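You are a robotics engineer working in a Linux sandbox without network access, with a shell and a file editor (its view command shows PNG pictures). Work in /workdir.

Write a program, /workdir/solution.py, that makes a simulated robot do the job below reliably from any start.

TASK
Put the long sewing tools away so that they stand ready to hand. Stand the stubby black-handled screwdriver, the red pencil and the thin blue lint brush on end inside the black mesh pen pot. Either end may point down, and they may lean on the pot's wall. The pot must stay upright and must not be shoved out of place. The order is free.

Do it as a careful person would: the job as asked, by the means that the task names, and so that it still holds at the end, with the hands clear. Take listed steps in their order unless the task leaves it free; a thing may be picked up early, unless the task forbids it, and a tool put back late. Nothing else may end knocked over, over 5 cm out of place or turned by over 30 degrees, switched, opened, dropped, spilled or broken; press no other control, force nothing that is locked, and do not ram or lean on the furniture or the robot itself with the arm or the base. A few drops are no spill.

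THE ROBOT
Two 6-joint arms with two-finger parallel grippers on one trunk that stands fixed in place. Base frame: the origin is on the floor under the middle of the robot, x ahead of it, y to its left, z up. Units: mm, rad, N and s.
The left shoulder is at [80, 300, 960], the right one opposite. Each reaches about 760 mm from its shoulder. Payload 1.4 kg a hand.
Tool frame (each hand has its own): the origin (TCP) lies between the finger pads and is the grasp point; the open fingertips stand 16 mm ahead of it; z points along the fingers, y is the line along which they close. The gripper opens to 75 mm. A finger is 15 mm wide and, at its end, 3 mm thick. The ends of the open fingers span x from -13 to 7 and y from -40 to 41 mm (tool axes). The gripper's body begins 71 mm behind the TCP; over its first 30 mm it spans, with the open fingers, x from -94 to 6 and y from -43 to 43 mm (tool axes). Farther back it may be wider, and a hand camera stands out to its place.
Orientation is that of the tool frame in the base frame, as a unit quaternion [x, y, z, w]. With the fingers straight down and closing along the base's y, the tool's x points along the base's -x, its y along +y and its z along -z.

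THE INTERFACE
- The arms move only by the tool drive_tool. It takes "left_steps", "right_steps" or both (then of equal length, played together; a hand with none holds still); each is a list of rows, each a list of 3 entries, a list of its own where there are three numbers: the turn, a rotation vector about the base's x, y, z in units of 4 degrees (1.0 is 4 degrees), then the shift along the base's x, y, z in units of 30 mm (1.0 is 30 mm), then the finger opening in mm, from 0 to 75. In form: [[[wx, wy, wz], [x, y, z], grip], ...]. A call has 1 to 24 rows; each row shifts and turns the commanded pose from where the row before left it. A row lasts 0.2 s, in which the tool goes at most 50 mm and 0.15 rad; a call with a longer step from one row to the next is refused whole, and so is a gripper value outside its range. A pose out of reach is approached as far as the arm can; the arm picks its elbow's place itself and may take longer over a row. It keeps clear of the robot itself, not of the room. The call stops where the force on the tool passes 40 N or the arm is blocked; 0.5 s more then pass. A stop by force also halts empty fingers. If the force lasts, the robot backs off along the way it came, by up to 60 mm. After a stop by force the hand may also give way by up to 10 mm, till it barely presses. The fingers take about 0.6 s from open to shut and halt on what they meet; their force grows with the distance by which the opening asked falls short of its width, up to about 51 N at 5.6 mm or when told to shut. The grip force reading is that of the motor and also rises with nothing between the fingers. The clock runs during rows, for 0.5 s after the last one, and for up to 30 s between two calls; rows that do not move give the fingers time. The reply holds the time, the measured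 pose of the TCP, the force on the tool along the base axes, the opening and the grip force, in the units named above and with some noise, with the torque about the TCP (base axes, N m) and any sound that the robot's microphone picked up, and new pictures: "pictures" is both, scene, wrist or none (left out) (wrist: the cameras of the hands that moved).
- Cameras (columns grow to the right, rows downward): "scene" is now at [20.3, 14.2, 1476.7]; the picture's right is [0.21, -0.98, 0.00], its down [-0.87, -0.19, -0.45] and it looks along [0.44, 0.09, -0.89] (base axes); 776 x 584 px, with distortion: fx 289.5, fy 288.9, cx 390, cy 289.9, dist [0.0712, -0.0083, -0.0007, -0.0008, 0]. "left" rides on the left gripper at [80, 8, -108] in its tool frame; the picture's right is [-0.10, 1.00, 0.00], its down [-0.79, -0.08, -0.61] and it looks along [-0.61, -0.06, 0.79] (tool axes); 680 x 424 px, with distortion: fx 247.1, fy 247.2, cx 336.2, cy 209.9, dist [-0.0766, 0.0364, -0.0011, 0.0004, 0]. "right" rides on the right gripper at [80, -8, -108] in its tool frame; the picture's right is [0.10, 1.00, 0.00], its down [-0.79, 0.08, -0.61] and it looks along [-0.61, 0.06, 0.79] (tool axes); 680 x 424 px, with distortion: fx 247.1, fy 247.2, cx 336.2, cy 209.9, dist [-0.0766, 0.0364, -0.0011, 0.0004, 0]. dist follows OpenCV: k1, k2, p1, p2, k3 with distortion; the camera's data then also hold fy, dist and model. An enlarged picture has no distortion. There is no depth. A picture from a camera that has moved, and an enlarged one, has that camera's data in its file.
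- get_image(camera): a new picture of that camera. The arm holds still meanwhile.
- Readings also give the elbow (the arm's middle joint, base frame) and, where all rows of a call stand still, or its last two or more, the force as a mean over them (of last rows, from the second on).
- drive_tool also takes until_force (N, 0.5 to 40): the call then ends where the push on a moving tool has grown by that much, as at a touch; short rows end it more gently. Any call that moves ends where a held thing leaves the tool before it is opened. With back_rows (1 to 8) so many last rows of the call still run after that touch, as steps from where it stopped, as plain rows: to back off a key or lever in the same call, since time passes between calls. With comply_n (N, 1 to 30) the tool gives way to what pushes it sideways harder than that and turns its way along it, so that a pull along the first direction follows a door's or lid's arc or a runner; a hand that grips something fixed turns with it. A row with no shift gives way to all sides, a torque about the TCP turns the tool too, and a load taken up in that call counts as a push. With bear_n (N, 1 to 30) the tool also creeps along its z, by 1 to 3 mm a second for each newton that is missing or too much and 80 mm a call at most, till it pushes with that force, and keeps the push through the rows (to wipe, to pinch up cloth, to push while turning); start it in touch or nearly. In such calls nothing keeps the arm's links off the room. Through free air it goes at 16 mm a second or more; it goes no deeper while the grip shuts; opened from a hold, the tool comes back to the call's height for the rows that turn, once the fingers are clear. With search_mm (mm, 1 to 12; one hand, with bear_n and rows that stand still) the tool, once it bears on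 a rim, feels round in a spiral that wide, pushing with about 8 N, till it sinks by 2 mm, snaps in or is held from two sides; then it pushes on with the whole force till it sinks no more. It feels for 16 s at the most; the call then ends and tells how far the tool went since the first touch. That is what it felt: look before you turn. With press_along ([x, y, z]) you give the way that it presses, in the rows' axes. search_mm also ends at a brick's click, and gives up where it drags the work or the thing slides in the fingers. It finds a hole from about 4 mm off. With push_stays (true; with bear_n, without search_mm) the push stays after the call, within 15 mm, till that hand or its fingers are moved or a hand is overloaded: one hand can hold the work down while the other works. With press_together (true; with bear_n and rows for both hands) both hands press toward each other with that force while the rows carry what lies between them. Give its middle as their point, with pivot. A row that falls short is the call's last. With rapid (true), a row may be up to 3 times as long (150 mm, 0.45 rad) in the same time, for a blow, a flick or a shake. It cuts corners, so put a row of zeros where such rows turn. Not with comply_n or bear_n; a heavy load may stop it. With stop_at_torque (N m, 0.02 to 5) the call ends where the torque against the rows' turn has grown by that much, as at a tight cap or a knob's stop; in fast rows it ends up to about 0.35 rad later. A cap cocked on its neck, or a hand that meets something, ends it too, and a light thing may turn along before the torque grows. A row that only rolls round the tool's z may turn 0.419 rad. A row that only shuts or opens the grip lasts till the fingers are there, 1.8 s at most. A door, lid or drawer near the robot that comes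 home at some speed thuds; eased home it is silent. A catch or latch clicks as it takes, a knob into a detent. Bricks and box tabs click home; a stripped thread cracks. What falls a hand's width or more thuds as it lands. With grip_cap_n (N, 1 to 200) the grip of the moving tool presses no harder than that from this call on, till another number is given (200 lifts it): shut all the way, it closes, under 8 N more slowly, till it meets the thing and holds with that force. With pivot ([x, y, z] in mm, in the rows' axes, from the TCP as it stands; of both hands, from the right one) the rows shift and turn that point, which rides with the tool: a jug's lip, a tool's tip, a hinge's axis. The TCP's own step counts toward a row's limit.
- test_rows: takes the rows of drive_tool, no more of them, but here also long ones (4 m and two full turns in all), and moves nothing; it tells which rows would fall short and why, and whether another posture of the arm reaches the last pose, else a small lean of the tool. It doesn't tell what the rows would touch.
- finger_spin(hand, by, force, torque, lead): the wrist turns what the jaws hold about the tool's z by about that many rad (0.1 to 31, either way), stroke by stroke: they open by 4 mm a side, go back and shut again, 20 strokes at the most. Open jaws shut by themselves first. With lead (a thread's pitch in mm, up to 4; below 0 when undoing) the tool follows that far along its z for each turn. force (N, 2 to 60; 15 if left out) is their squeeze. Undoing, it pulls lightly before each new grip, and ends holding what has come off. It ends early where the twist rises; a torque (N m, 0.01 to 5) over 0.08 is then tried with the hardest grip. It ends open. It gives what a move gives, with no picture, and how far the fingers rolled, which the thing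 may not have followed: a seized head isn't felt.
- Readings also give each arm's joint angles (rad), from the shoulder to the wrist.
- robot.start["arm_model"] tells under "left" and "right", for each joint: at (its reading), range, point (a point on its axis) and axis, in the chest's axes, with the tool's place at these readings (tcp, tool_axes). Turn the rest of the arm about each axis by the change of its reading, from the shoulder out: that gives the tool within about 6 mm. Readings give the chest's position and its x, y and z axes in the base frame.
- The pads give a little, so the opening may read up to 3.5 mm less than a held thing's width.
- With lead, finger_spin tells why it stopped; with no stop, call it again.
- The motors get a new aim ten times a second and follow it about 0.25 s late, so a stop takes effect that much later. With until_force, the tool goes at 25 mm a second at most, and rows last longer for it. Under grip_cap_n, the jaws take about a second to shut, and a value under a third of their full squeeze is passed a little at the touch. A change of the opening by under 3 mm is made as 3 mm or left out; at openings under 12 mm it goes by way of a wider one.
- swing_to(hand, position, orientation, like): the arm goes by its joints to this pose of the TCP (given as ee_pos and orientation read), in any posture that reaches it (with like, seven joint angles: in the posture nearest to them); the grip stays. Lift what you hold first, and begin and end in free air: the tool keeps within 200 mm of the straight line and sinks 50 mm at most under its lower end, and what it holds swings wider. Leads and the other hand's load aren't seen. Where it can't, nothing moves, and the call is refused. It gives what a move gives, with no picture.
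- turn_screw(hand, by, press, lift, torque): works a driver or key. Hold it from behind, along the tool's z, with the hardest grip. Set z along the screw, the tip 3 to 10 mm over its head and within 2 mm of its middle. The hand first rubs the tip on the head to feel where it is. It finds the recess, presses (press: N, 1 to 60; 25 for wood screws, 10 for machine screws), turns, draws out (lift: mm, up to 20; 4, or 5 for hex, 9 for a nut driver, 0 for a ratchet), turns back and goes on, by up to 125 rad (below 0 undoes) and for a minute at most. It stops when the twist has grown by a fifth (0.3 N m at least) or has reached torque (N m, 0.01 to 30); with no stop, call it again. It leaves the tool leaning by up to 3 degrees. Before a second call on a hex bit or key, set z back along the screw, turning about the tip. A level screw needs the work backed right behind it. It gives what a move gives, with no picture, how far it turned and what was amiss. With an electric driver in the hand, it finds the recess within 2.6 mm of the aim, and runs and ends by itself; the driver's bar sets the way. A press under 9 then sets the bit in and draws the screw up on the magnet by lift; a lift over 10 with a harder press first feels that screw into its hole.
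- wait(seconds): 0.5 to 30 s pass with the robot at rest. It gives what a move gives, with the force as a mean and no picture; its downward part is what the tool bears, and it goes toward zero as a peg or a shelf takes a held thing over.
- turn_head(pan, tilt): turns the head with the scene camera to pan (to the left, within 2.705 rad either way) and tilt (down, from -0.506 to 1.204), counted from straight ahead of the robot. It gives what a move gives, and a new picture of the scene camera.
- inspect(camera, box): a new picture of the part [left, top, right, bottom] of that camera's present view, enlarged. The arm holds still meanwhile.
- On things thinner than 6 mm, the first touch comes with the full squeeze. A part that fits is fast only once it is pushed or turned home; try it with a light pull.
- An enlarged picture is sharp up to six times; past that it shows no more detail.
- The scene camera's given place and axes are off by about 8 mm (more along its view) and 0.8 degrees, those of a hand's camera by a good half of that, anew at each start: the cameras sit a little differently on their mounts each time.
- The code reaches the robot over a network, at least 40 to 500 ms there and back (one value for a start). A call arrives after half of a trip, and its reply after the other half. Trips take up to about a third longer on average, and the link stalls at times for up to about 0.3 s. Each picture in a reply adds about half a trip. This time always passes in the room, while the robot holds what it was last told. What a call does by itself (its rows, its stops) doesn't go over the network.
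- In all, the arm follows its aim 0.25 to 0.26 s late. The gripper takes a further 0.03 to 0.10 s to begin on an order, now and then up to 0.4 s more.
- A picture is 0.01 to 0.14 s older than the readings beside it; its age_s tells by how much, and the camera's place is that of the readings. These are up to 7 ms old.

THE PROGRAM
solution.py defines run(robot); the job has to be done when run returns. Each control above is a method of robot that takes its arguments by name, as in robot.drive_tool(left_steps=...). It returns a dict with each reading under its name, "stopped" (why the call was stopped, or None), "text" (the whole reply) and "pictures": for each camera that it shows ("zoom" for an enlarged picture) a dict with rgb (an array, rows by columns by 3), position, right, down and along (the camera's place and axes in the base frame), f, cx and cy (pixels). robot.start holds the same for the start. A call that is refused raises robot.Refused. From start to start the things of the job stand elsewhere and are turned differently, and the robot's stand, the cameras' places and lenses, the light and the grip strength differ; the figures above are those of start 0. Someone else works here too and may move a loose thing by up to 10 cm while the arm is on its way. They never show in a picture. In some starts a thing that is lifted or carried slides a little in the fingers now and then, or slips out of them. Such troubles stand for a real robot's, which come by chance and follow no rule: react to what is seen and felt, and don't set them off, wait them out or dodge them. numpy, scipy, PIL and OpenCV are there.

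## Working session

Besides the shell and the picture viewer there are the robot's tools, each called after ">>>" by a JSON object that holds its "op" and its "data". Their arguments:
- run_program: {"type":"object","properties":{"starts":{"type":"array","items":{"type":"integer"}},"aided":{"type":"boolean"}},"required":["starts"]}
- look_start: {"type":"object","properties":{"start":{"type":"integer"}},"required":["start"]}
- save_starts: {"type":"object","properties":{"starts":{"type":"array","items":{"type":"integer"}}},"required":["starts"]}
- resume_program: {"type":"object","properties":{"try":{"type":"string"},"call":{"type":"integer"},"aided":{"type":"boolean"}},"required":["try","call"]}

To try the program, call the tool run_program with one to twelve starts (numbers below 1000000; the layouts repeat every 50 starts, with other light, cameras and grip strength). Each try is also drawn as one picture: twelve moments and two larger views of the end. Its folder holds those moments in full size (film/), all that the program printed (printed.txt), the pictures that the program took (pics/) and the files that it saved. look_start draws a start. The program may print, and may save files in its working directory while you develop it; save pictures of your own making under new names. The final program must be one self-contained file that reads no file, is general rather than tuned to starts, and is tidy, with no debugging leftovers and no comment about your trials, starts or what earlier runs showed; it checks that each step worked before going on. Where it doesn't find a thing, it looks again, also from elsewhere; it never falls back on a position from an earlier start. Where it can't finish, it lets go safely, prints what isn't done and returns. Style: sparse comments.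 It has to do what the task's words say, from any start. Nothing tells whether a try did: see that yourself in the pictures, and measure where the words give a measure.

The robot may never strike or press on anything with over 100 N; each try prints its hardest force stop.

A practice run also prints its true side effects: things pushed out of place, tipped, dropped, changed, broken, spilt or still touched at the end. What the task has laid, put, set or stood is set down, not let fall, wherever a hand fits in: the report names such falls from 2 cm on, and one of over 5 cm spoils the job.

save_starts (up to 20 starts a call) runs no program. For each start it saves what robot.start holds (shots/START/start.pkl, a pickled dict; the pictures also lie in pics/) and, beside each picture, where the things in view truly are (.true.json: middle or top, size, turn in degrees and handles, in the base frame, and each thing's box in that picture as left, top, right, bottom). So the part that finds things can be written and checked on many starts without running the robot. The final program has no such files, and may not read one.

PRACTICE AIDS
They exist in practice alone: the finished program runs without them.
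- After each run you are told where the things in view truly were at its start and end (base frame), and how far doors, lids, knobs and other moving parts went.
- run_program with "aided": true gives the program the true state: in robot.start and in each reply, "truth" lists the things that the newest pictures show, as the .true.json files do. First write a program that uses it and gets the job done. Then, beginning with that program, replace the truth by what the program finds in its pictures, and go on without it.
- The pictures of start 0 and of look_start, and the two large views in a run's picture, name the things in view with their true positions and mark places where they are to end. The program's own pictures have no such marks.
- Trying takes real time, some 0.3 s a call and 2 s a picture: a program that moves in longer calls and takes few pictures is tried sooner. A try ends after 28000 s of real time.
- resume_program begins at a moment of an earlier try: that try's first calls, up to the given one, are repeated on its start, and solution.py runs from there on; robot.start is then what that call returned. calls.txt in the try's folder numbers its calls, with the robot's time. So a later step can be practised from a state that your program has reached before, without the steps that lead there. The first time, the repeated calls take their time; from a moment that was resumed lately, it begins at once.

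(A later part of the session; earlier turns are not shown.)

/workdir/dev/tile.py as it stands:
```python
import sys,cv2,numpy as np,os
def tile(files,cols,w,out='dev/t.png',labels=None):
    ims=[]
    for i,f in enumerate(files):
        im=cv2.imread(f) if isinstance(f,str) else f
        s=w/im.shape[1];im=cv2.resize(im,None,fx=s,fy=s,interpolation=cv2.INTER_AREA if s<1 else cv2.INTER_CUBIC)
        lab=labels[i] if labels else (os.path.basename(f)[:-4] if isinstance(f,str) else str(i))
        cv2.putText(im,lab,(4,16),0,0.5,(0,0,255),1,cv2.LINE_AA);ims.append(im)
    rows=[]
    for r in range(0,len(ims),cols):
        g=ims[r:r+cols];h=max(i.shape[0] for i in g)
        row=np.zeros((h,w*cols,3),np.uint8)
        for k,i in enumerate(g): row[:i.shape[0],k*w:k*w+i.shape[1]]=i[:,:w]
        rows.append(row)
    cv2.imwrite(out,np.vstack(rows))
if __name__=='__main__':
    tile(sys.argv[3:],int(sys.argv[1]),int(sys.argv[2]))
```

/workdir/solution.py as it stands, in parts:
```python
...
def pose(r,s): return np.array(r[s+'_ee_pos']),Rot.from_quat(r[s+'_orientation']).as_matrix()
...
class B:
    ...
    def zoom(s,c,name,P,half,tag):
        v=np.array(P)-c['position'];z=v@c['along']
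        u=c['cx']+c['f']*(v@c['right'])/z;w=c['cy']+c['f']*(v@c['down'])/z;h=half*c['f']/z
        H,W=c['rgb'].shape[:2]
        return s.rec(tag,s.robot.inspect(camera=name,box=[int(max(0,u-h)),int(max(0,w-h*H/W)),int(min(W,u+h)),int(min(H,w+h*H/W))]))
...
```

View /workdir/dev/t.png

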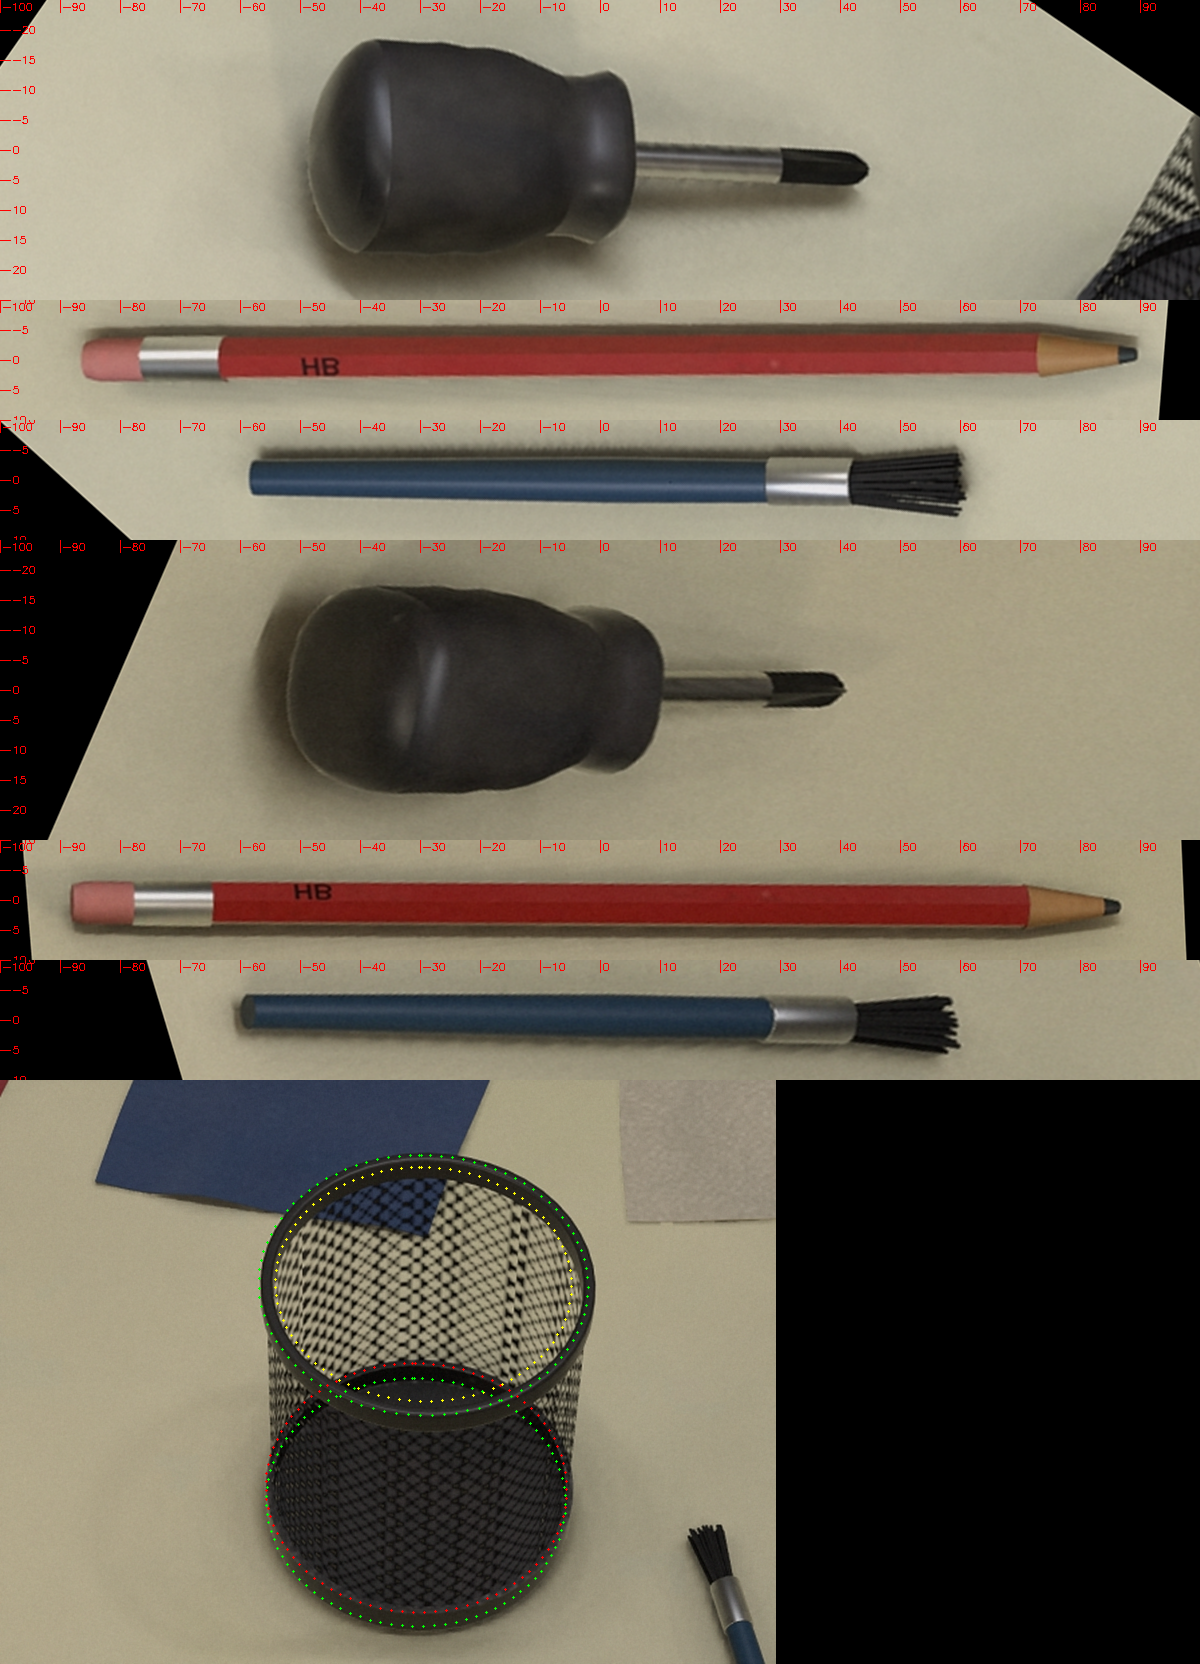

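```bash
mkdir -p /workdir/src && cd /workdir && cat > src/a_geo.py <<'E'
"""Stand the screwdriver, the lint brush and the pencil in the pen pot (mm, rad, base frame)."""
import itertools
from dataclasses import dataclass

import cv2
import numpy as np
from scipy.spatial.transform import Rotation

X, Y, Z = np.eye(3)
DEG = np.pi / 180
SIDES = ("left", "right")
TABLE = 780.0
POT_FLOOR, POT_RIM = TABLE + 4, TABLE + 98
POT_INNER, POT_OUTER = 37.0, 40.5


def turn(vector):
    return Rotation.from_rotvec(vector).as_matrix()


def rotvec(matrix):
    return Rotation.from_matrix(matrix).as_rotvec()


def norm(v):
    return np.linalg.norm(v, axis=-1)


def unit(v):
    return v / np.maximum(norm(v), 1e-9)[..., None]


def heading(yaw, slope=0.0):
    yaw, slope = np.broadcast_arrays(yaw, slope)
    return np.stack([np.cos(yaw) * np.cos(slope), np.sin(yaw) * np.cos(slope), np.sin(slope)], -1)


def bearing(v):
    return np.arctan2(v[..., 1], v[..., 0])


def wrap(angle):
    return (angle + np.pi) % (2 * np.pi) - np.pi


def ramp(value, low, high):
    return np.clip((value - low) / (high - low), 0, 1)


def grid(*axes):
    return np.stack(np.meshgrid(*axes, indexing="ij"), -1).reshape(-1, len(axes)).astype(float)


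def span(half, step):
    return np.arange(-half, half + step / 2, step)


def maximise(score, start, spread, rounds=14, size=160):
    """Cross-entropy search; score takes a batch of parameter rows."""
    rng = np.random.default_rng(0)
    mean, cov = np.array(start, float), np.diag(np.square(spread, dtype=float))
    best = mean
    for _ in range(rounds):
        rows = rng.multivariate_normal(mean, cov, size, method="eigh")
        rows[0], rows[1] = best, mean
        values = score(rows)
        elite = rows[np.argsort(-values)[:size // 8]]
        best = elite[0]
        cov = 0.25 * cov + 0.75 * (elite - mean).T @ (elite - mean) / len(elite)
        mean = elite.mean(0)
    return best, values.max()


@dataclass
class Pose:
    p: np.ndarray
    R: np.ndarray

    def place(self, local):
        return self.p + local @ self.R.T

    def local(self, points):
        return (points - self.p) @ self.R

    def shifted(self, by):
        return Pose(self.p + by, self.R)

    def turned(self, rotation, about):
        return Pose(about + rotation @ (self.p - about), rotation @ self.R)


@dataclass
class Rod:
    """A tool's middle and its direction toward the working end."""
    c: np.ndarray
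    d: np.ndarray

    def at(self, station):
        return self.c + np.multiply.outer(station, self.d)

    def carried(self, hand):
        return Rod(hand.place(self.c), hand.R @ self.d)

    def within(self, hand):
        return Rod(hand.local(self.c), self.d @ hand.R)


# ---------------------------------------------------------------- arm and hand

UPPER_ARM, FOREARM, WRIST_LINK = 264.0, np.array([245.0, 0, 60]), 74.0
FOREARM_BEND = np.arctan2(FOREARM[2], FOREARM[0])
WRIST_TO_TCP = np.array([44.0, 0, 166.3])
TOOL_AT_ZERO = np.column_stack([-Z, Y, X])
JOINT_LOW = np.array([-2.5, -1.53, FOREARM_BEND + 0.15, -1.536, -1.45, -2.06])
JOINT_HIGH = np.array([2.5, 2.05, 3.0, 1.536, 1.45, 2.06])
FINGER_FRONT, FINGER_HEEL, FINGER_END = 6.0, -4.0, 16.0


def outward(side):
    return 1 if side == "left" else -1


def arm_root(side):
    return np.array([60.0, 300.0 * outward(side), 960.0])


def spin(axis, angle):
    c, s = np.cos(angle), np.sin(angle)
    i, j = (axis + 1) % 3, (axis + 2) % 3
    matrix = np.eye(3)
    matrix[i, i], matrix[i, j], matrix[j, i], matrix[j, j] = c, -s, s, c
    return matrix


def forward(side, q):
    frame = spin(2, q[0])
    point = arm_root(side) + 20 * frame[:, 0]
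    for angle, link in ((q[1], UPPER_ARM * Z), (q[2] - np.pi / 2, FOREARM), (q[3], WRIST_LINK * X)):
        frame = frame @ spin(1, angle)
        point = point + frame @ link
    R = frame @ spin(2, q[4]) @ spin(0, q[5]) @ TOOL_AT_ZERO
    return Pose(point + R @ WRIST_TO_TCP, R)


def inverse(side, pose):
    """Joint angles; a pose beyond reach gives a stretched elbow, which is outside its range."""
    v = pose.p - pose.R @ WRIST_TO_TCP - arm_root(side)
    yaw = bearing(v)
    frame = spin(2, -yaw) @ pose.R @ TOOL_AT_ZERO.T
    swing = np.arcsin(np.clip(frame[1, 0], -1, 1))
    pitch = np.arctan2(-frame[2, 0], frame[0, 0])
    frame = spin(2, -swing) @ spin(1, -pitch) @ frame
    r = np.hypot(v[0], v[1]) - 20 - WRIST_LINK * np.cos(pitch)
    h = v[2] + WRIST_LINK * np.sin(pitch)
    a, b, d = UPPER_ARM, norm(FOREARM), np.hypot(r, h)
    shoulder = np.arctan2(r, h) - np.arccos(np.clip((a * a + d * d - b * b) / (2 * a * d), -1, 1))
    elbow = np.arccos(np.clip((d * d - a * a - b * b) / (2 * a * b), -1, 1)) + FOREARM_BEND
    wrist = pitch - shoulder - elbow + np.pi / 2
    return np.array([yaw, shoulder, elbow, wrist, swing, np.arctan2(frame[2, 1], frame[1, 1])])


def joint_room(side, *poses):
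    q = np.array([inverse(side, pose) for pose in poses])
    return min((q - JOINT_LOW).min(), (JOINT_HIGH - q).min())


def hand_axes(yaw, pitch, lean=0.0):
    """Fingers down with the tool's x toward yaw, then pitched that way and leant sideways."""
    d = heading(yaw)
    return np.column_stack([d, np.cross(d, Z), -Z]) @ spin(0, lean) @ spin(1, pitch)


def finger_back(z):
    return np.interp(z, [-48, -40, -32, FINGER_END], [-95, -68, -52, FINGER_HEEL])


def finger_thickness(z):
    return np.interp(z, [-58, -14, FINGER_END], [22, 6, 2])


def finger_points(opening, heights, across=2):
    z, share = grid(heights, np.linspace(0, 1, across)).T
    x = FINGER_FRONT + share * (finger_back(z) - FINGER_FRONT)
    return [np.vstack([np.column_stack([x, sign * (opening / 2 + thick), z]) for thick in (0 * z, finger_thickness(z))])
            for sign in (-1, 1)]


def hand_balls(opening):
    """The hand as rows of (x, y, z, radius) in the tool frame."""
    fingers = np.vstack(finger_points(opening, [16, 8, 0, -8, -16, -24, -32, -40, -48, -62], 4))
    parts = [(fingers, 0), (grid([-95, -60, -25, 7], [-47, 0, 47], [-65, -100]), 0),
             (grid([-44], [0], [-110, -140]), 34), (grid([-44], [0], [-190]), 62),
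             (grid([0, 25, 50], [0], [-120]), 14), (grid([82], [0], [-118]), 25)]
    return np.vstack([np.column_stack([points, np.full(len(points), radius)]) for points, radius in parts])


# ---------------------------------------------------------------- the tools

RED, BLUE, DARK, SEEN = range(4)


@dataclass
class Tool:
    name: str
    profile: list        # (station, radius) along the axis
    marks: list          # (from, to, colour, weight); a negative weight means "not this colour"
    axis_height: float   # when it lies on the table
    holds: list          # stations to hold it by for the pot; the farther end goes down
    handles: list        # stations to hold it by for a move on the table

    @property
    def half(self):
        return self.profile[-1][0]

    @property
    def fat(self):
        return self.axis_height > 10

    def radius(self, station):
        return np.interp(station, *zip(*self.profile))

    def balls(self, rod):
        first = self.profile[0][0] + (12 if self.fat else 0)
        stations = np.linspace(first, self.half, int(self.half / 3))
        return np.column_stack([rod.at(stations), self.radius(stations)])


SCREWDRIVER = Tool(
    "screwdriver",
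    [(-47, 4), (-43, 12), (-38, 16.5), (-34, 17.5), (-21, 17), (-11, 15), (-4, 12.3), (2, 13.5), (6, 11),
     (6.5, 3), (43, 3), (47, 1.5)],
    [(-45, 5, DARK, 1.0), (-62, -54, DARK, -1.0), (32, 45, DARK, 1.5), (48, 55, DARK, -1.0)],
    16.5, [-33], [-27])
BRUSH = Tool(
    "lint brush",
    [(-59, 2.8), (0, 3.6), (41, 3.7), (59, 5)],
    [(-58.5, 27.5, BLUE, 1.0), (-68, -60, BLUE, -1.0), (29, 39, BLUE, -1.0), (42, 58, DARK, 1.0)],
    3.6, [-45], [5, -20, 20, -45])
PENCIL = Tool(
    "pencil",
    [(-87.5, 3.5), (71.5, 3.7), (87.5, 1)],
    [(-64.5, 71.5, RED, 1.0), (-87, -78, RED, 0.7), (-77, -66, RED, -1.0), (73, 85, RED, -1.0)],
    3.6, [-52, 54], [0, -25, 25, -50, 55])
TOOLS = (SCREWDRIVER, BRUSH, PENCIL)
E
cat > src/b_see.py <<'E'


# ---------------------------------------------------------------- seeing

class View:
    """A picture as maps of colour evidence (-0.5 to 0.5, and 0 where hidden), with its camera."""

    def __init__(self, picture, distance):
        u, _, vt = np.linalg.svd(np.column_stack([picture[k] for k in ("right", "down", "along")]))
        self.camera = Pose(np.array(picture["position"], float), u @ vt)
        self.focal = np.array([picture["f"], picture.get("fy", picture["f"])])
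        self.centre = np.array([picture["cx"], picture["cy"]])
        self.dist = picture.get("dist")
        self.maps = self._evidence(picture["rgb"], picture["f"] / distance)
        self.size = np.array(picture["rgb"].shape[1::-1])

    @staticmethod
    def _evidence(rgb, pixels_per_mm):
        image = cv2.GaussianBlur(rgb.astype(np.float32), (0, 0), 0.6)
        reach = int(1.2 * pixels_per_mm + 0.2)
        if reach:  # closes the pot's mesh
            kernel = cv2.getStructuringElement(cv2.MORPH_ELLIPSE, (2 * reach + 1,) * 2)
            image = cv2.morphologyEx(image, cv2.MORPH_CLOSE, kernel)
        value = image.max(2)
        image /= np.percentile(value, 85)
        r, g, b = np.moveaxis(image, 2, 0)
        red = ramp((r - g - np.maximum(g - b, 0)) / (r + 0.15), 0.1, 0.35)
        blue = ramp((b - r) / (b + 0.15), 0.08, 0.24)
        dark = ramp(image.max(2), 0.68, 0.38) * (1 - red) * (1 - blue)
        return np.dstack([red - 0.5, blue - 0.5, dark - 0.5, np.ones_like(r)]).astype(np.float32)

    def project(self, points):
        q = self.camera.local(points)
        depth = np.maximum(q[..., 2], 1e-3)
        x, y = np.clip(q[..., 0] / depth, -9, 9), np.clip(q[..., 1] / depth, -9, 9)
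        if self.dist is not None:
            k1, k2, p1, p2 = self.dist[:4]
            r = np.minimum(x * x + y * y, 3.5)
            gain = 1 + k1 * r + k2 * r * r
            x, y = (x * gain + 2 * p1 * x * y + p2 * (r + 2 * x * x),
                    y * gain + 2 * p2 * x * y + p1 * (r + 2 * y * y))
        return np.stack([x, y], -1) * self.focal + self.centre

    def sample(self, points):
        pixels = self.project(points).astype(np.float32)
        flat = pixels.reshape(len(pixels), -1, 2)
        return cv2.remap(self.maps, flat, None, cv2.INTER_LINEAR).reshape(points.shape[:-1] + (4,))

    def hide(self, points, margin=2):
        mask = np.zeros(self.maps.shape[:2], np.uint8)
        hull = cv2.convexHull(np.round(self.project(points)).astype(np.int32))
        cv2.fillConvexPoly(mask, hull, 1)
        cv2.polylines(mask, [hull], True, 1, 2 * margin + 1)
        self.maps[mask > 0] = 0

    def hide_hand(self, hand, opening, margin=2):
        for heights in ([16, -14], [-14, -32], [-32, -48, -62]):
            for points in finger_points(opening, heights):
                self.hide(hand.place(points), margin)
        reach = max(47, opening / 2 + 22)
        self.hide(hand.place(grid([-95, 7], [-reach, reach], [-60, -100])), margin)
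        self.hide(hand.place(grid([-75, -13], [-31, 31], [-100, -150])), margin)

    def hide_tool(self, tool, rod, margin=3.0):
        around = unit(grid([-1, 0, 1], [-1, 0, 1], [-1, 0, 1]))
        balls = tool.balls(rod)
        for part in np.array_split(balls, 4):
            self.hide((part[:, None, :3] + (part[:, None, 3:] + margin) * around).reshape(-1, 3), 4)


def tool_contrast(view, tool, centres, axes, blur=0.0):
    """For each pose and station: how the station stands out in its colour, whether it is seen, its weight."""
    parts = []
    for low, high, colour, weight in tool.marks:
        edges = np.linspace(low, high, int((high - low) / (3 + blur)) + 2)
        parts += [(s, colour, weight * (edges[1] - edges[0])) for s in (edges[1:] + edges[:-1]) / 2]
    stations, colours, weights = np.array(parts).T
    radius = np.where(weights > 0, tool.radius(stations), 3.0)[:, None]
    inner = radius * np.array([-0.8, -0.4, 0, 0.4, 0.8])
    outer = (radius + blur + np.array([1.2, 3.5]))
    offsets = np.hstack([inner, outer, -outer])
    middle = centres[:, None] + stations[:, None] * axes[:, None]
    across = unit(np.cross(axes, centres - view.camera.p))
    found = view.sample(middle[:, :, None] + offsets[..., None] * across[:, None, None])
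    own = np.take_along_axis(found, colours.astype(int)[None, :, None, None], 3)[..., 0]
    contrast = own[..., :5].mean(2) - np.maximum(own[..., 5:7].mean(2), own[..., 7:].mean(2))
    return contrast, found[..., :5, SEEN].mean(2), weights


def tool_score(view, tool, centres, axes, blur=0.0):
    """About the length, in mm, over which the picture agrees with each pose."""
    contrast, seen, weights = tool_contrast(view, tool, centres, axes, blur)
    return np.where(weights > 0, (contrast - 0.3) * seen, np.maximum(contrast, 0) * seen) @ weights


def tool_quality(view, tool, rod):
    """Mean contrast of the visible stations, and the share of the tool that they make up."""
    contrast, seen, weights = tool_contrast(view, tool, rod.c[None], rod.d[None])
    shown = seen[0] * np.maximum(weights, 0)
    return contrast[0] @ shown / max(shown.sum(), 1), shown.sum() / np.maximum(weights, 0).sum()


def in_batches(score, rows, size=500):
    return np.concatenate([score(rows[i:i + size]) for i in range(0, len(rows), size)])


def pot_score(view, feet, ups, blur=0.0):
    """Contrast of the rim and of the outline of the base, 1 at best, for each foot point and axis."""
    angles = np.linspace(0, 2 * np.pi, 40, endpoint=False)
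    first = unit(np.cross(Y, ups))
    radial = np.cos(angles)[:, None] * first[:, None] + np.sin(angles)[:, None] * np.cross(ups, first)[:, None]
    tangent = np.cross(ups[:, None], radial)
    total = 0
    for height, is_rim in ((94.7, True), (4.0, False)):
        middle = (feet + height * ups)[:, None] + 38.7 * radial
        normal = unit(np.cross(tangent, middle - view.camera.p))
        sideways = (normal * radial).sum(2, keepdims=True)
        normal = normal * np.sign(sideways)
        half = np.hypot(1.9 * sideways, 3.6 * (normal * ups[:, None]).sum(2, keepdims=True))
        beyond = half + blur + np.array([1.0, 2.5])
        if is_rim:
            offsets = np.concatenate([half * np.array([-0.7, -0.25, 0.25, 0.7]), beyond, -beyond], 2)
        else:
            steps = blur + np.array([0.7, 1.5, 2.5, 4.0])
            offsets = np.concatenate([half - steps, half + steps], 2)
        dark = view.sample(middle[:, :, None] + offsets[..., None] * normal[:, :, None])[..., DARK]
        total = total + (dark[..., :4].mean(2) - dark[..., 4:].mean(2)).mean(1) * (0.6 if is_rim else 0.4)
    return total


def fit_mount(view, hand, opening):
    """How far the hand's camera sits from its stated place (tool axes), from the outline of the fingers."""
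    z = np.linspace(14, -40, 16)
    edge, out = [], []
    for sign in (-1, 1):
        edge += [np.column_stack([FINGER_FRONT + 0 * z, sign * (opening / 2 + finger_thickness(z)), z]),
                 np.column_stack([finger_back(z), sign * opening / 2 + 0 * z, z])[:12],
                 np.tile([FINGER_FRONT, sign * (opening / 2 + 1), FINGER_END], (4, 1))]
        out += [np.tile(sign * Y, (16, 1)), np.tile(-sign * Y, (12, 1)), np.tile([0.8, 0, 0.6], (4, 1))]
    edge, out = np.vstack(edge), np.vstack(out)

    def score(rows, steps):
        probes = edge[:, None] + np.concatenate([-steps, steps])[:, None] * out[:, None]
        dark = view.sample(hand.place(probes - rows[:, None, None]))[..., DARK]
        return (dark[..., :len(steps)].mean(2) - dark[..., len(steps):].mean(2)).mean(1)

    rows = grid(span(14, 2), span(14, 2), span(14, 2))
    start = rows[in_batches(lambda r: score(r, np.array([1.0, 2.5, 4.0])), rows).argmax()]
    return maximise(lambda r: score(r, np.array([0.4, 1.0, 1.8])), start, [2, 1, 2])
E
cat > dev/build.py <<'E'
import glob,sys
src=''.join(open(f).read() for f in sorted(glob.glob('/workdir/src/*.py')))
open('/workdir/dev/core.py','w').write(src)
if len(sys.argv)>1:
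    open('/workdir/solution.py','w').write(src+''.join('\n\n'+open(f).read() for f in sys.argv[1:] if f!='final'))
E
python3 dev/build.py; cat > dev/t4.py <<'E'
from core import *
import pickle
from tile import tile
np.set_printoptions(precision=1,suppress=True)
def hp(r,s): return Pose(np.array(r[s+'_ee_pos']),Rotation.from_quat(r[s+'_orientation']).as_matrix())
ims=[]
for fn in('runs/004_start21/log.pkl','runs/004_start4/log.pkl'):
  for tag,r in pickle.load(open(fn,'rb')):
    for n,c in r.get('pictures',{}).items():
        if n not in SIDES: continue
        v=View(c,200);h=hp(r,n);m,s=fit_mount(v,h,r[n+'_width']);print(tag,n,m,round(s,2),h.local(v.camera.p))
        if tag in('w5right','w10left'):
            v.camera=v.camera.shifted(h.R@m);v.hide_hand(h,r[n+'_width'],0)
            im=c['rgb'][...,::-1].copy();e=cv2.Canny((v.maps[...,3]*255).astype(np.uint8),50,100);im[e>0]=(0,255,0);ims.append(im[150:,130:550])
tile(ims,2,840)
E
python3 dev/t4.py
```

```text
start right [-3.1 -0.5  0. ] 0.59 [  79.7   -6.9 -108.5]
start left [0.  2.8 0.9] 0.57 [  80.     8.2 -105.9]
w0right right [-2.3 -0.6 -5.3] 0.51 [  79.3   -6.8 -108.5]
w1right right [-1.8  0.  -1.6] 0.51 [  78.9   -7.5 -108.2]
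w2right right [  4.3  -4.1 -12.8] 0.32 [  78.6   -7.4 -107.8]
w3right right [-4.1  0.1  0.2] 0.58 [  80.6   -7.4 -108.8]
w4right right [-3.7  0.2 -0.3] 0.58 [  80.7   -7.4 -108.2]
w5right right [-2.9 -0.3  0. ] 0.57 [  79.3   -7.  -108.7]
w6left left [-0.3  3.  -0.1] 0.48 [  80.9    8.  -106.7]
w7left left [-0.6  3.6 -3.2] 0.55 [  80.9    7.4 -106.6]
w8left left [-0.9  3.   1.6] 0.43 [  81.3    7.6 -107.1]
w9left left [0.9 2.7 1.9] 0.58 [  79.     8.1 -106.2]
w10left left [0.4 2.1 1.1] 0.55 [  79.6    8.8 -106.4]
w11left left [-0.8  2.9 -0.9] 0.57 [  80.6    8.  -106.3]
start right [-2.   1.8  7.3] 0.54 [  80.5   -7.6 -108.8]
start left [ 2.1  2.4 -1.7] 0.6 [  80.2    7.7 -106.2]
w0right right [-0.7  2.   0.6] 0.48 [  80.3   -7.5 -108.9]
w1right right [-0.7  1.2  7.3] 0.46 [  79.6   -6.9 -108.6]
w2right right [ 12.7  -6.4 -20.1] 0.3 [  79.1   -7.  -108.3]
w3right right [-1.7  2.5  6.1] 0.57 [  80.6   -8.2 -108.2]
w4right right [-1.8  2.5  6.1] 0.57 [  80.5   -8.1 -108.8]
w5right right [-1.6  1.7  3.8] 0.5 [  80.3   -7.4 -108.6]
w6left left [ 2.4  3.  -5.9] 0.54 [  80.9    7.3 -106.9]
w7left left [ 1.8  3.1 -1.3] 0.6 [  80.5    7.2 -106.5]
w8left left [ 2.3  2.6 -1.5] 0.46 [  80.8    7.4 -106.8]
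w9left left [ 2.8  1.8 -0.7] 0.6 [  79.8    8.3 -106.3]
w10left left [ 2.8  1.8 -0.9] 0.57 [  80.3    8.5 -106.6]
w11left left [ 1.8  2.7 -4.6] 0.51 [  80.8    7.6 -106.4]
```

View /workdir/dev/t.png

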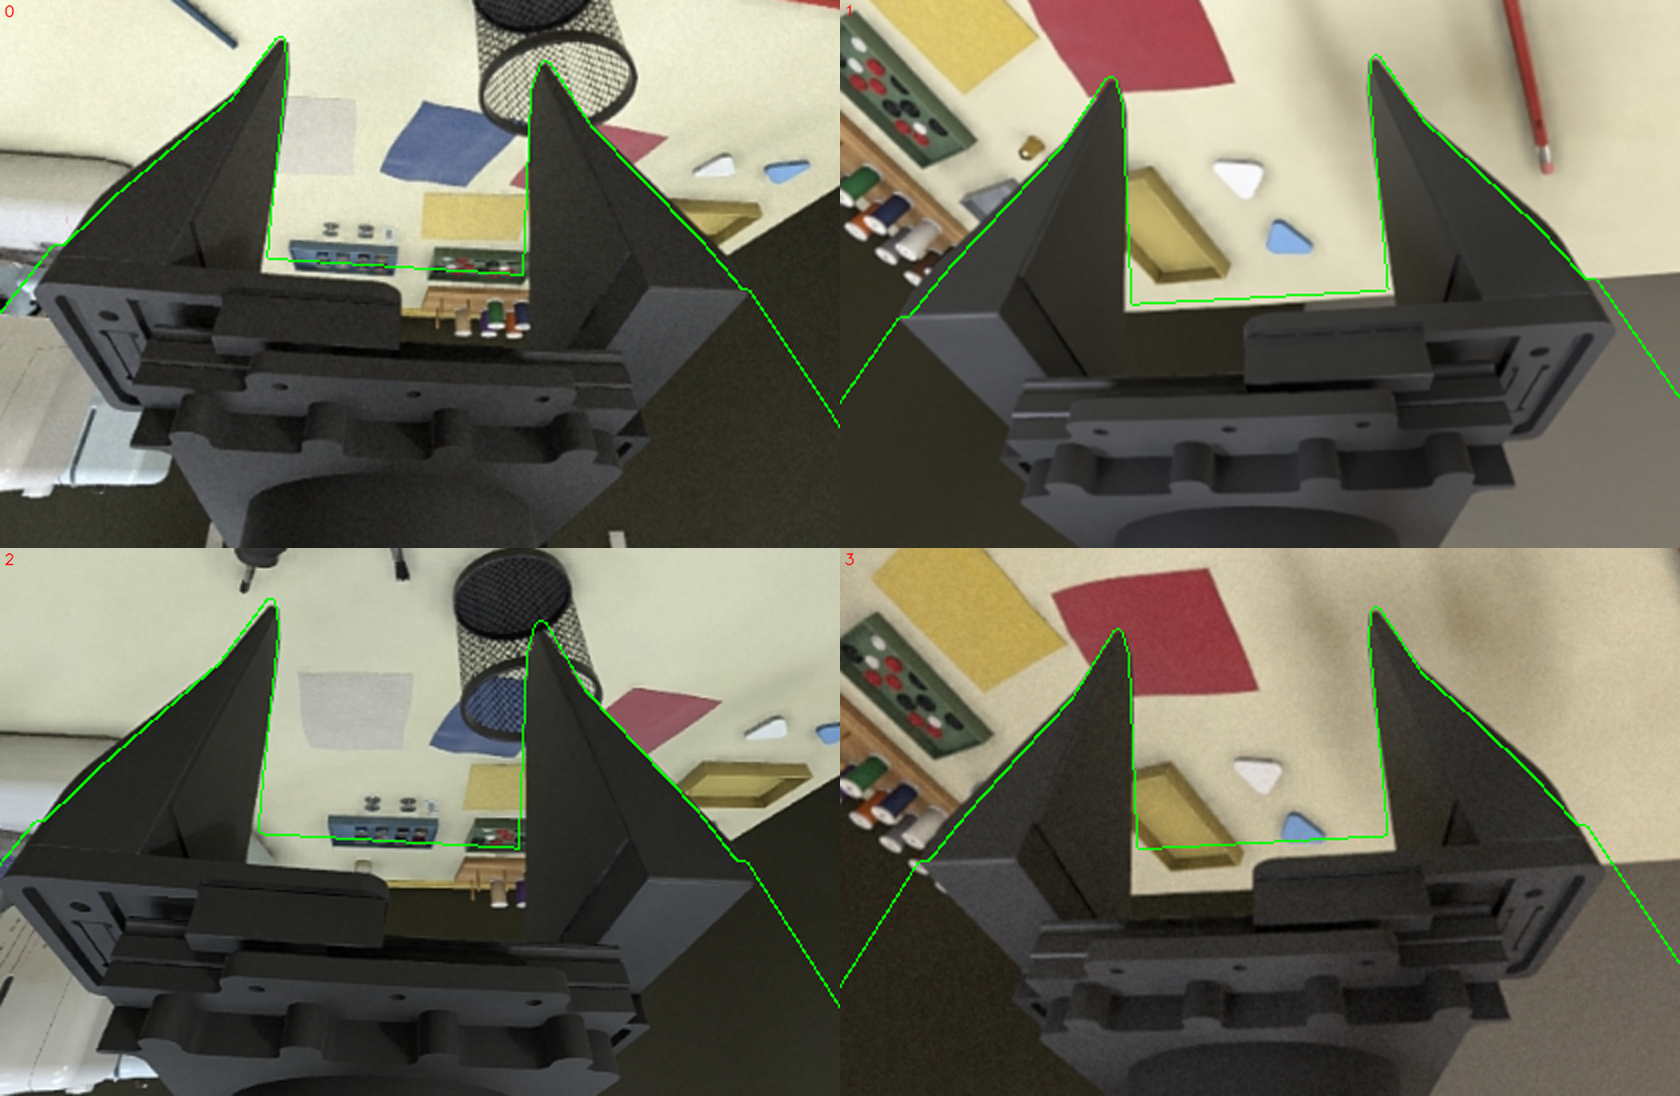

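```bash
cd /workdir && ls -R src dev | head -60 && cat src/a_geo.py
```

```text
dev:
align.py
build.py
common.py
core.py
e1.py
fitcam.py
ik.py
kin.py
ls.py
m0.png
m1.png
mont.py
reach.py
t.png
t1.py
t2.py
t3.py
t4.py
tile.py
truecam.py

src:
a_geo.py
b_see.py
"""Stand the screwdriver, the lint brush and the pencil in the pen pot (mm, rad, base frame)."""
import itertools
from dataclasses import dataclass

import cv2
import numpy as np
from scipy.spatial.transform import Rotation

X, Y, Z = np.eye(3)
DEG = np.pi / 180
SIDES = ("left", "right")
TABLE = 780.0
POT_FLOOR, POT_RIM = TABLE + 4, TABLE + 98
POT_INNER, POT_OUTER = 37.0, 40.5


def turn(vector):
    return Rotation.from_rotvec(vector).as_matrix()


def rotvec(matrix):
    return Rotation.from_matrix(matrix).as_rotvec()


def norm(v):
    return np.linalg.norm(v, axis=-1)


def unit(v):
    return v / np.maximum(norm(v), 1e-9)[..., None]


def heading(yaw, slope=0.0):
    yaw, slope = np.broadcast_arrays(yaw, slope)
    return np.stack([np.cos(yaw) * np.cos(slope), np.sin(yaw) * np.cos(slope), np.sin(slope)], -1)


def bearing(v):
    return np.arctan2(v[..., 1], v[..., 0])


def wrap(angle):
    return (angle + np.pi) % (2 * np.pi) - np.pi


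def ramp(value, low, high):
    return np.clip((value - low) / (high - low), 0, 1)


def grid(*axes):
    return np.stack(np.meshgrid(*axes, indexing="ij"), -1).reshape(-1, len(axes)).astype(float)


def span(half, step):
    return np.arange(-half, half + step / 2, step)


def maximise(score, start, spread, rounds=14, size=160):
    """Cross-entropy search; score takes a batch of parameter rows."""
    rng = np.random.default_rng(0)
    mean, cov = np.array(start, float), np.diag(np.square(spread, dtype=float))
    best = mean
    for _ in range(rounds):
        rows = rng.multivariate_normal(mean, cov, size, method="eigh")
        rows[0], rows[1] = best, mean
        values = score(rows)
        elite = rows[np.argsort(-values)[:size // 8]]
        best = elite[0]
        cov = 0.25 * cov + 0.75 * (elite - mean).T @ (elite - mean) / len(elite)
        mean = elite.mean(0)
    return best, values.max()


@dataclass
class Pose:
    p: np.ndarray
    R: np.ndarray

    def place(self, local):
        return self.p + local @ self.R.T

    def local(self, points):
        return (points - self.p) @ self.R

    def shifted(self, by):
        return Pose(self.p + by, self.R)

    def turned(self, rotation, about):
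        return Pose(about + rotation @ (self.p - about), rotation @ self.R)


@dataclass
class Rod:
    """A tool's middle and its direction toward the working end."""
    c: np.ndarray
    d: np.ndarray

    def at(self, station):
        return self.c + np.multiply.outer(station, self.d)

    def carried(self, hand):
        return Rod(hand.place(self.c), hand.R @ self.d)

    def within(self, hand):
        return Rod(hand.local(self.c), self.d @ hand.R)


# ---------------------------------------------------------------- arm and hand

UPPER_ARM, FOREARM, WRIST_LINK = 264.0, np.array([245.0, 0, 60]), 74.0
FOREARM_BEND = np.arctan2(FOREARM[2], FOREARM[0])
WRIST_TO_TCP = np.array([44.0, 0, 166.3])
TOOL_AT_ZERO = np.column_stack([-Z, Y, X])
JOINT_LOW = np.array([-2.5, -1.53, FOREARM_BEND + 0.15, -1.536, -1.45, -2.06])
JOINT_HIGH = np.array([2.5, 2.05, 3.0, 1.536, 1.45, 2.06])
FINGER_FRONT, FINGER_HEEL, FINGER_END = 6.0, -4.0, 16.0


def outward(side):
    return 1 if side == "left" else -1


def arm_root(side):
    return np.array([60.0, 300.0 * outward(side), 960.0])


def spin(axis, angle):
    c, s = np.cos(angle), np.sin(angle)
    i, j = (axis + 1) % 3, (axis + 2) % 3
    matrix = np.eye(3)
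    matrix[i, i], matrix[i, j], matrix[j, i], matrix[j, j] = c, -s, s, c
    return matrix


def forward(side, q):
    frame = spin(2, q[0])
    point = arm_root(side) + 20 * frame[:, 0]
    for angle, link in ((q[1], UPPER_ARM * Z), (q[2] - np.pi / 2, FOREARM), (q[3], WRIST_LINK * X)):
        frame = frame @ spin(1, angle)
        point = point + frame @ link
    R = frame @ spin(2, q[4]) @ spin(0, q[5]) @ TOOL_AT_ZERO
    return Pose(point + R @ WRIST_TO_TCP, R)


def inverse(side, pose):
    """Joint angles; a pose beyond reach gives a stretched elbow, which is outside its range."""
    v = pose.p - pose.R @ WRIST_TO_TCP - arm_root(side)
    yaw = bearing(v)
    frame = spin(2, -yaw) @ pose.R @ TOOL_AT_ZERO.T
    swing = np.arcsin(np.clip(frame[1, 0], -1, 1))
    pitch = np.arctan2(-frame[2, 0], frame[0, 0])
    frame = spin(2, -swing) @ spin(1, -pitch) @ frame
    r = np.hypot(v[0], v[1]) - 20 - WRIST_LINK * np.cos(pitch)
    h = v[2] + WRIST_LINK * np.sin(pitch)
    a, b, d = UPPER_ARM, norm(FOREARM), np.hypot(r, h)
    shoulder = np.arctan2(r, h) - np.arccos(np.clip((a * a + d * d - b * b) / (2 * a * d), -1, 1))
    elbow = np.arccos(np.clip((d * d - a * a - b * b) / (2 * a * b), -1, 1)) + FOREARM_BEND
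    wrist = pitch - shoulder - elbow + np.pi / 2
    return np.array([yaw, shoulder, elbow, wrist, swing, np.arctan2(frame[2, 1], frame[1, 1])])


def joint_room(side, *poses):
    q = np.array([inverse(side, pose) for pose in poses])
    return min((q - JOINT_LOW).min(), (JOINT_HIGH - q).min())


def hand_axes(yaw, pitch, lean=0.0):
    """Fingers down with the tool's x toward yaw, then pitched that way and leant sideways."""
    d = heading(yaw)
    return np.column_stack([d, np.cross(d, Z), -Z]) @ spin(0, lean) @ spin(1, pitch)


def finger_back(z):
    return np.interp(z, [-48, -40, -32, FINGER_END], [-95, -68, -52, FINGER_HEEL])


def finger_thickness(z):
    return np.interp(z, [-58, -14, FINGER_END], [22, 6, 2])


def finger_points(opening, heights, across=2):
    z, share = grid(heights, np.linspace(0, 1, across)).T
    x = FINGER_FRONT + share * (finger_back(z) - FINGER_FRONT)
    return [np.vstack([np.column_stack([x, sign * (opening / 2 + thick), z]) for thick in (0 * z, finger_thickness(z))])
            for sign in (-1, 1)]


def hand_balls(opening):
    """The hand as rows of (x, y, z, radius) in the tool frame."""
    fingers = np.vstack(finger_points(opening, [16, 8, 0, -8, -16, -24, -32, -40, -48, -62], 4))
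    parts = [(fingers, 0), (grid([-95, -60, -25, 7], [-47, 0, 47], [-65, -100]), 0),
             (grid([-44], [0], [-110, -140]), 34), (grid([-44], [0], [-190]), 62),
             (grid([0, 25, 50], [0], [-120]), 14), (grid([82], [0], [-118]), 25)]
    return np.vstack([np.column_stack([points, np.full(len(points), radius)]) for points, radius in parts])


# ---------------------------------------------------------------- the tools

RED, BLUE, DARK, SEEN = range(4)


@dataclass
class Tool:
    name: str
    profile: list        # (station, radius) along the axis
    marks: list          # (from, to, colour, weight); a negative weight means "not this colour"
    axis_height: float   # when it lies on the table
    holds: list          # stations to hold it by for the pot; the farther end goes down
    handles: list        # stations to hold it by for a move on the table

    @property
    def half(self):
        return self.profile[-1][0]

    @property
    def fat(self):
        return self.axis_height > 10

    def radius(self, station):
        return np.interp(station, *zip(*self.profile))

    def balls(self, rod):
        first = self.profile[0][0] + (12 if self.fat else 0)
        stations = np.linspace(first, self.half, int(self.half / 3))
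        return np.column_stack([rod.at(stations), self.radius(stations)])


SCREWDRIVER = Tool(
    "screwdriver",
    [(-47, 4), (-43, 12), (-38, 16.5), (-34, 17.5), (-21, 17), (-11, 15), (-4, 12.3), (2, 13.5), (6, 11),
     (6.5, 3), (43, 3), (47, 1.5)],
    [(-45, 5, DARK, 1.0), (-62, -54, DARK, -1.0), (32, 45, DARK, 1.5), (48, 55, DARK, -1.0)],
    16.5, [-33], [-27])
BRUSH = Tool(
    "lint brush",
    [(-59, 2.8), (0, 3.6), (41, 3.7), (59, 5)],
    [(-58.5, 27.5, BLUE, 1.0), (-68, -60, BLUE, -1.0), (29, 39, BLUE, -1.0), (42, 58, DARK, 1.0)],
    3.6, [-45], [5, -20, 20, -45])
PENCIL = Tool(
    "pencil",
    [(-87.5, 3.5), (71.5, 3.7), (87.5, 1)],
    [(-64.5, 71.5, RED, 1.0), (-87, -78, RED, 0.7), (-77, -66, RED, -1.0), (73, 85, RED, -1.0)],
    3.6, [-52, 54], [0, -25, 25, -50, 55])
TOOLS = (SCREWDRIVER, BRUSH, PENCIL)
```

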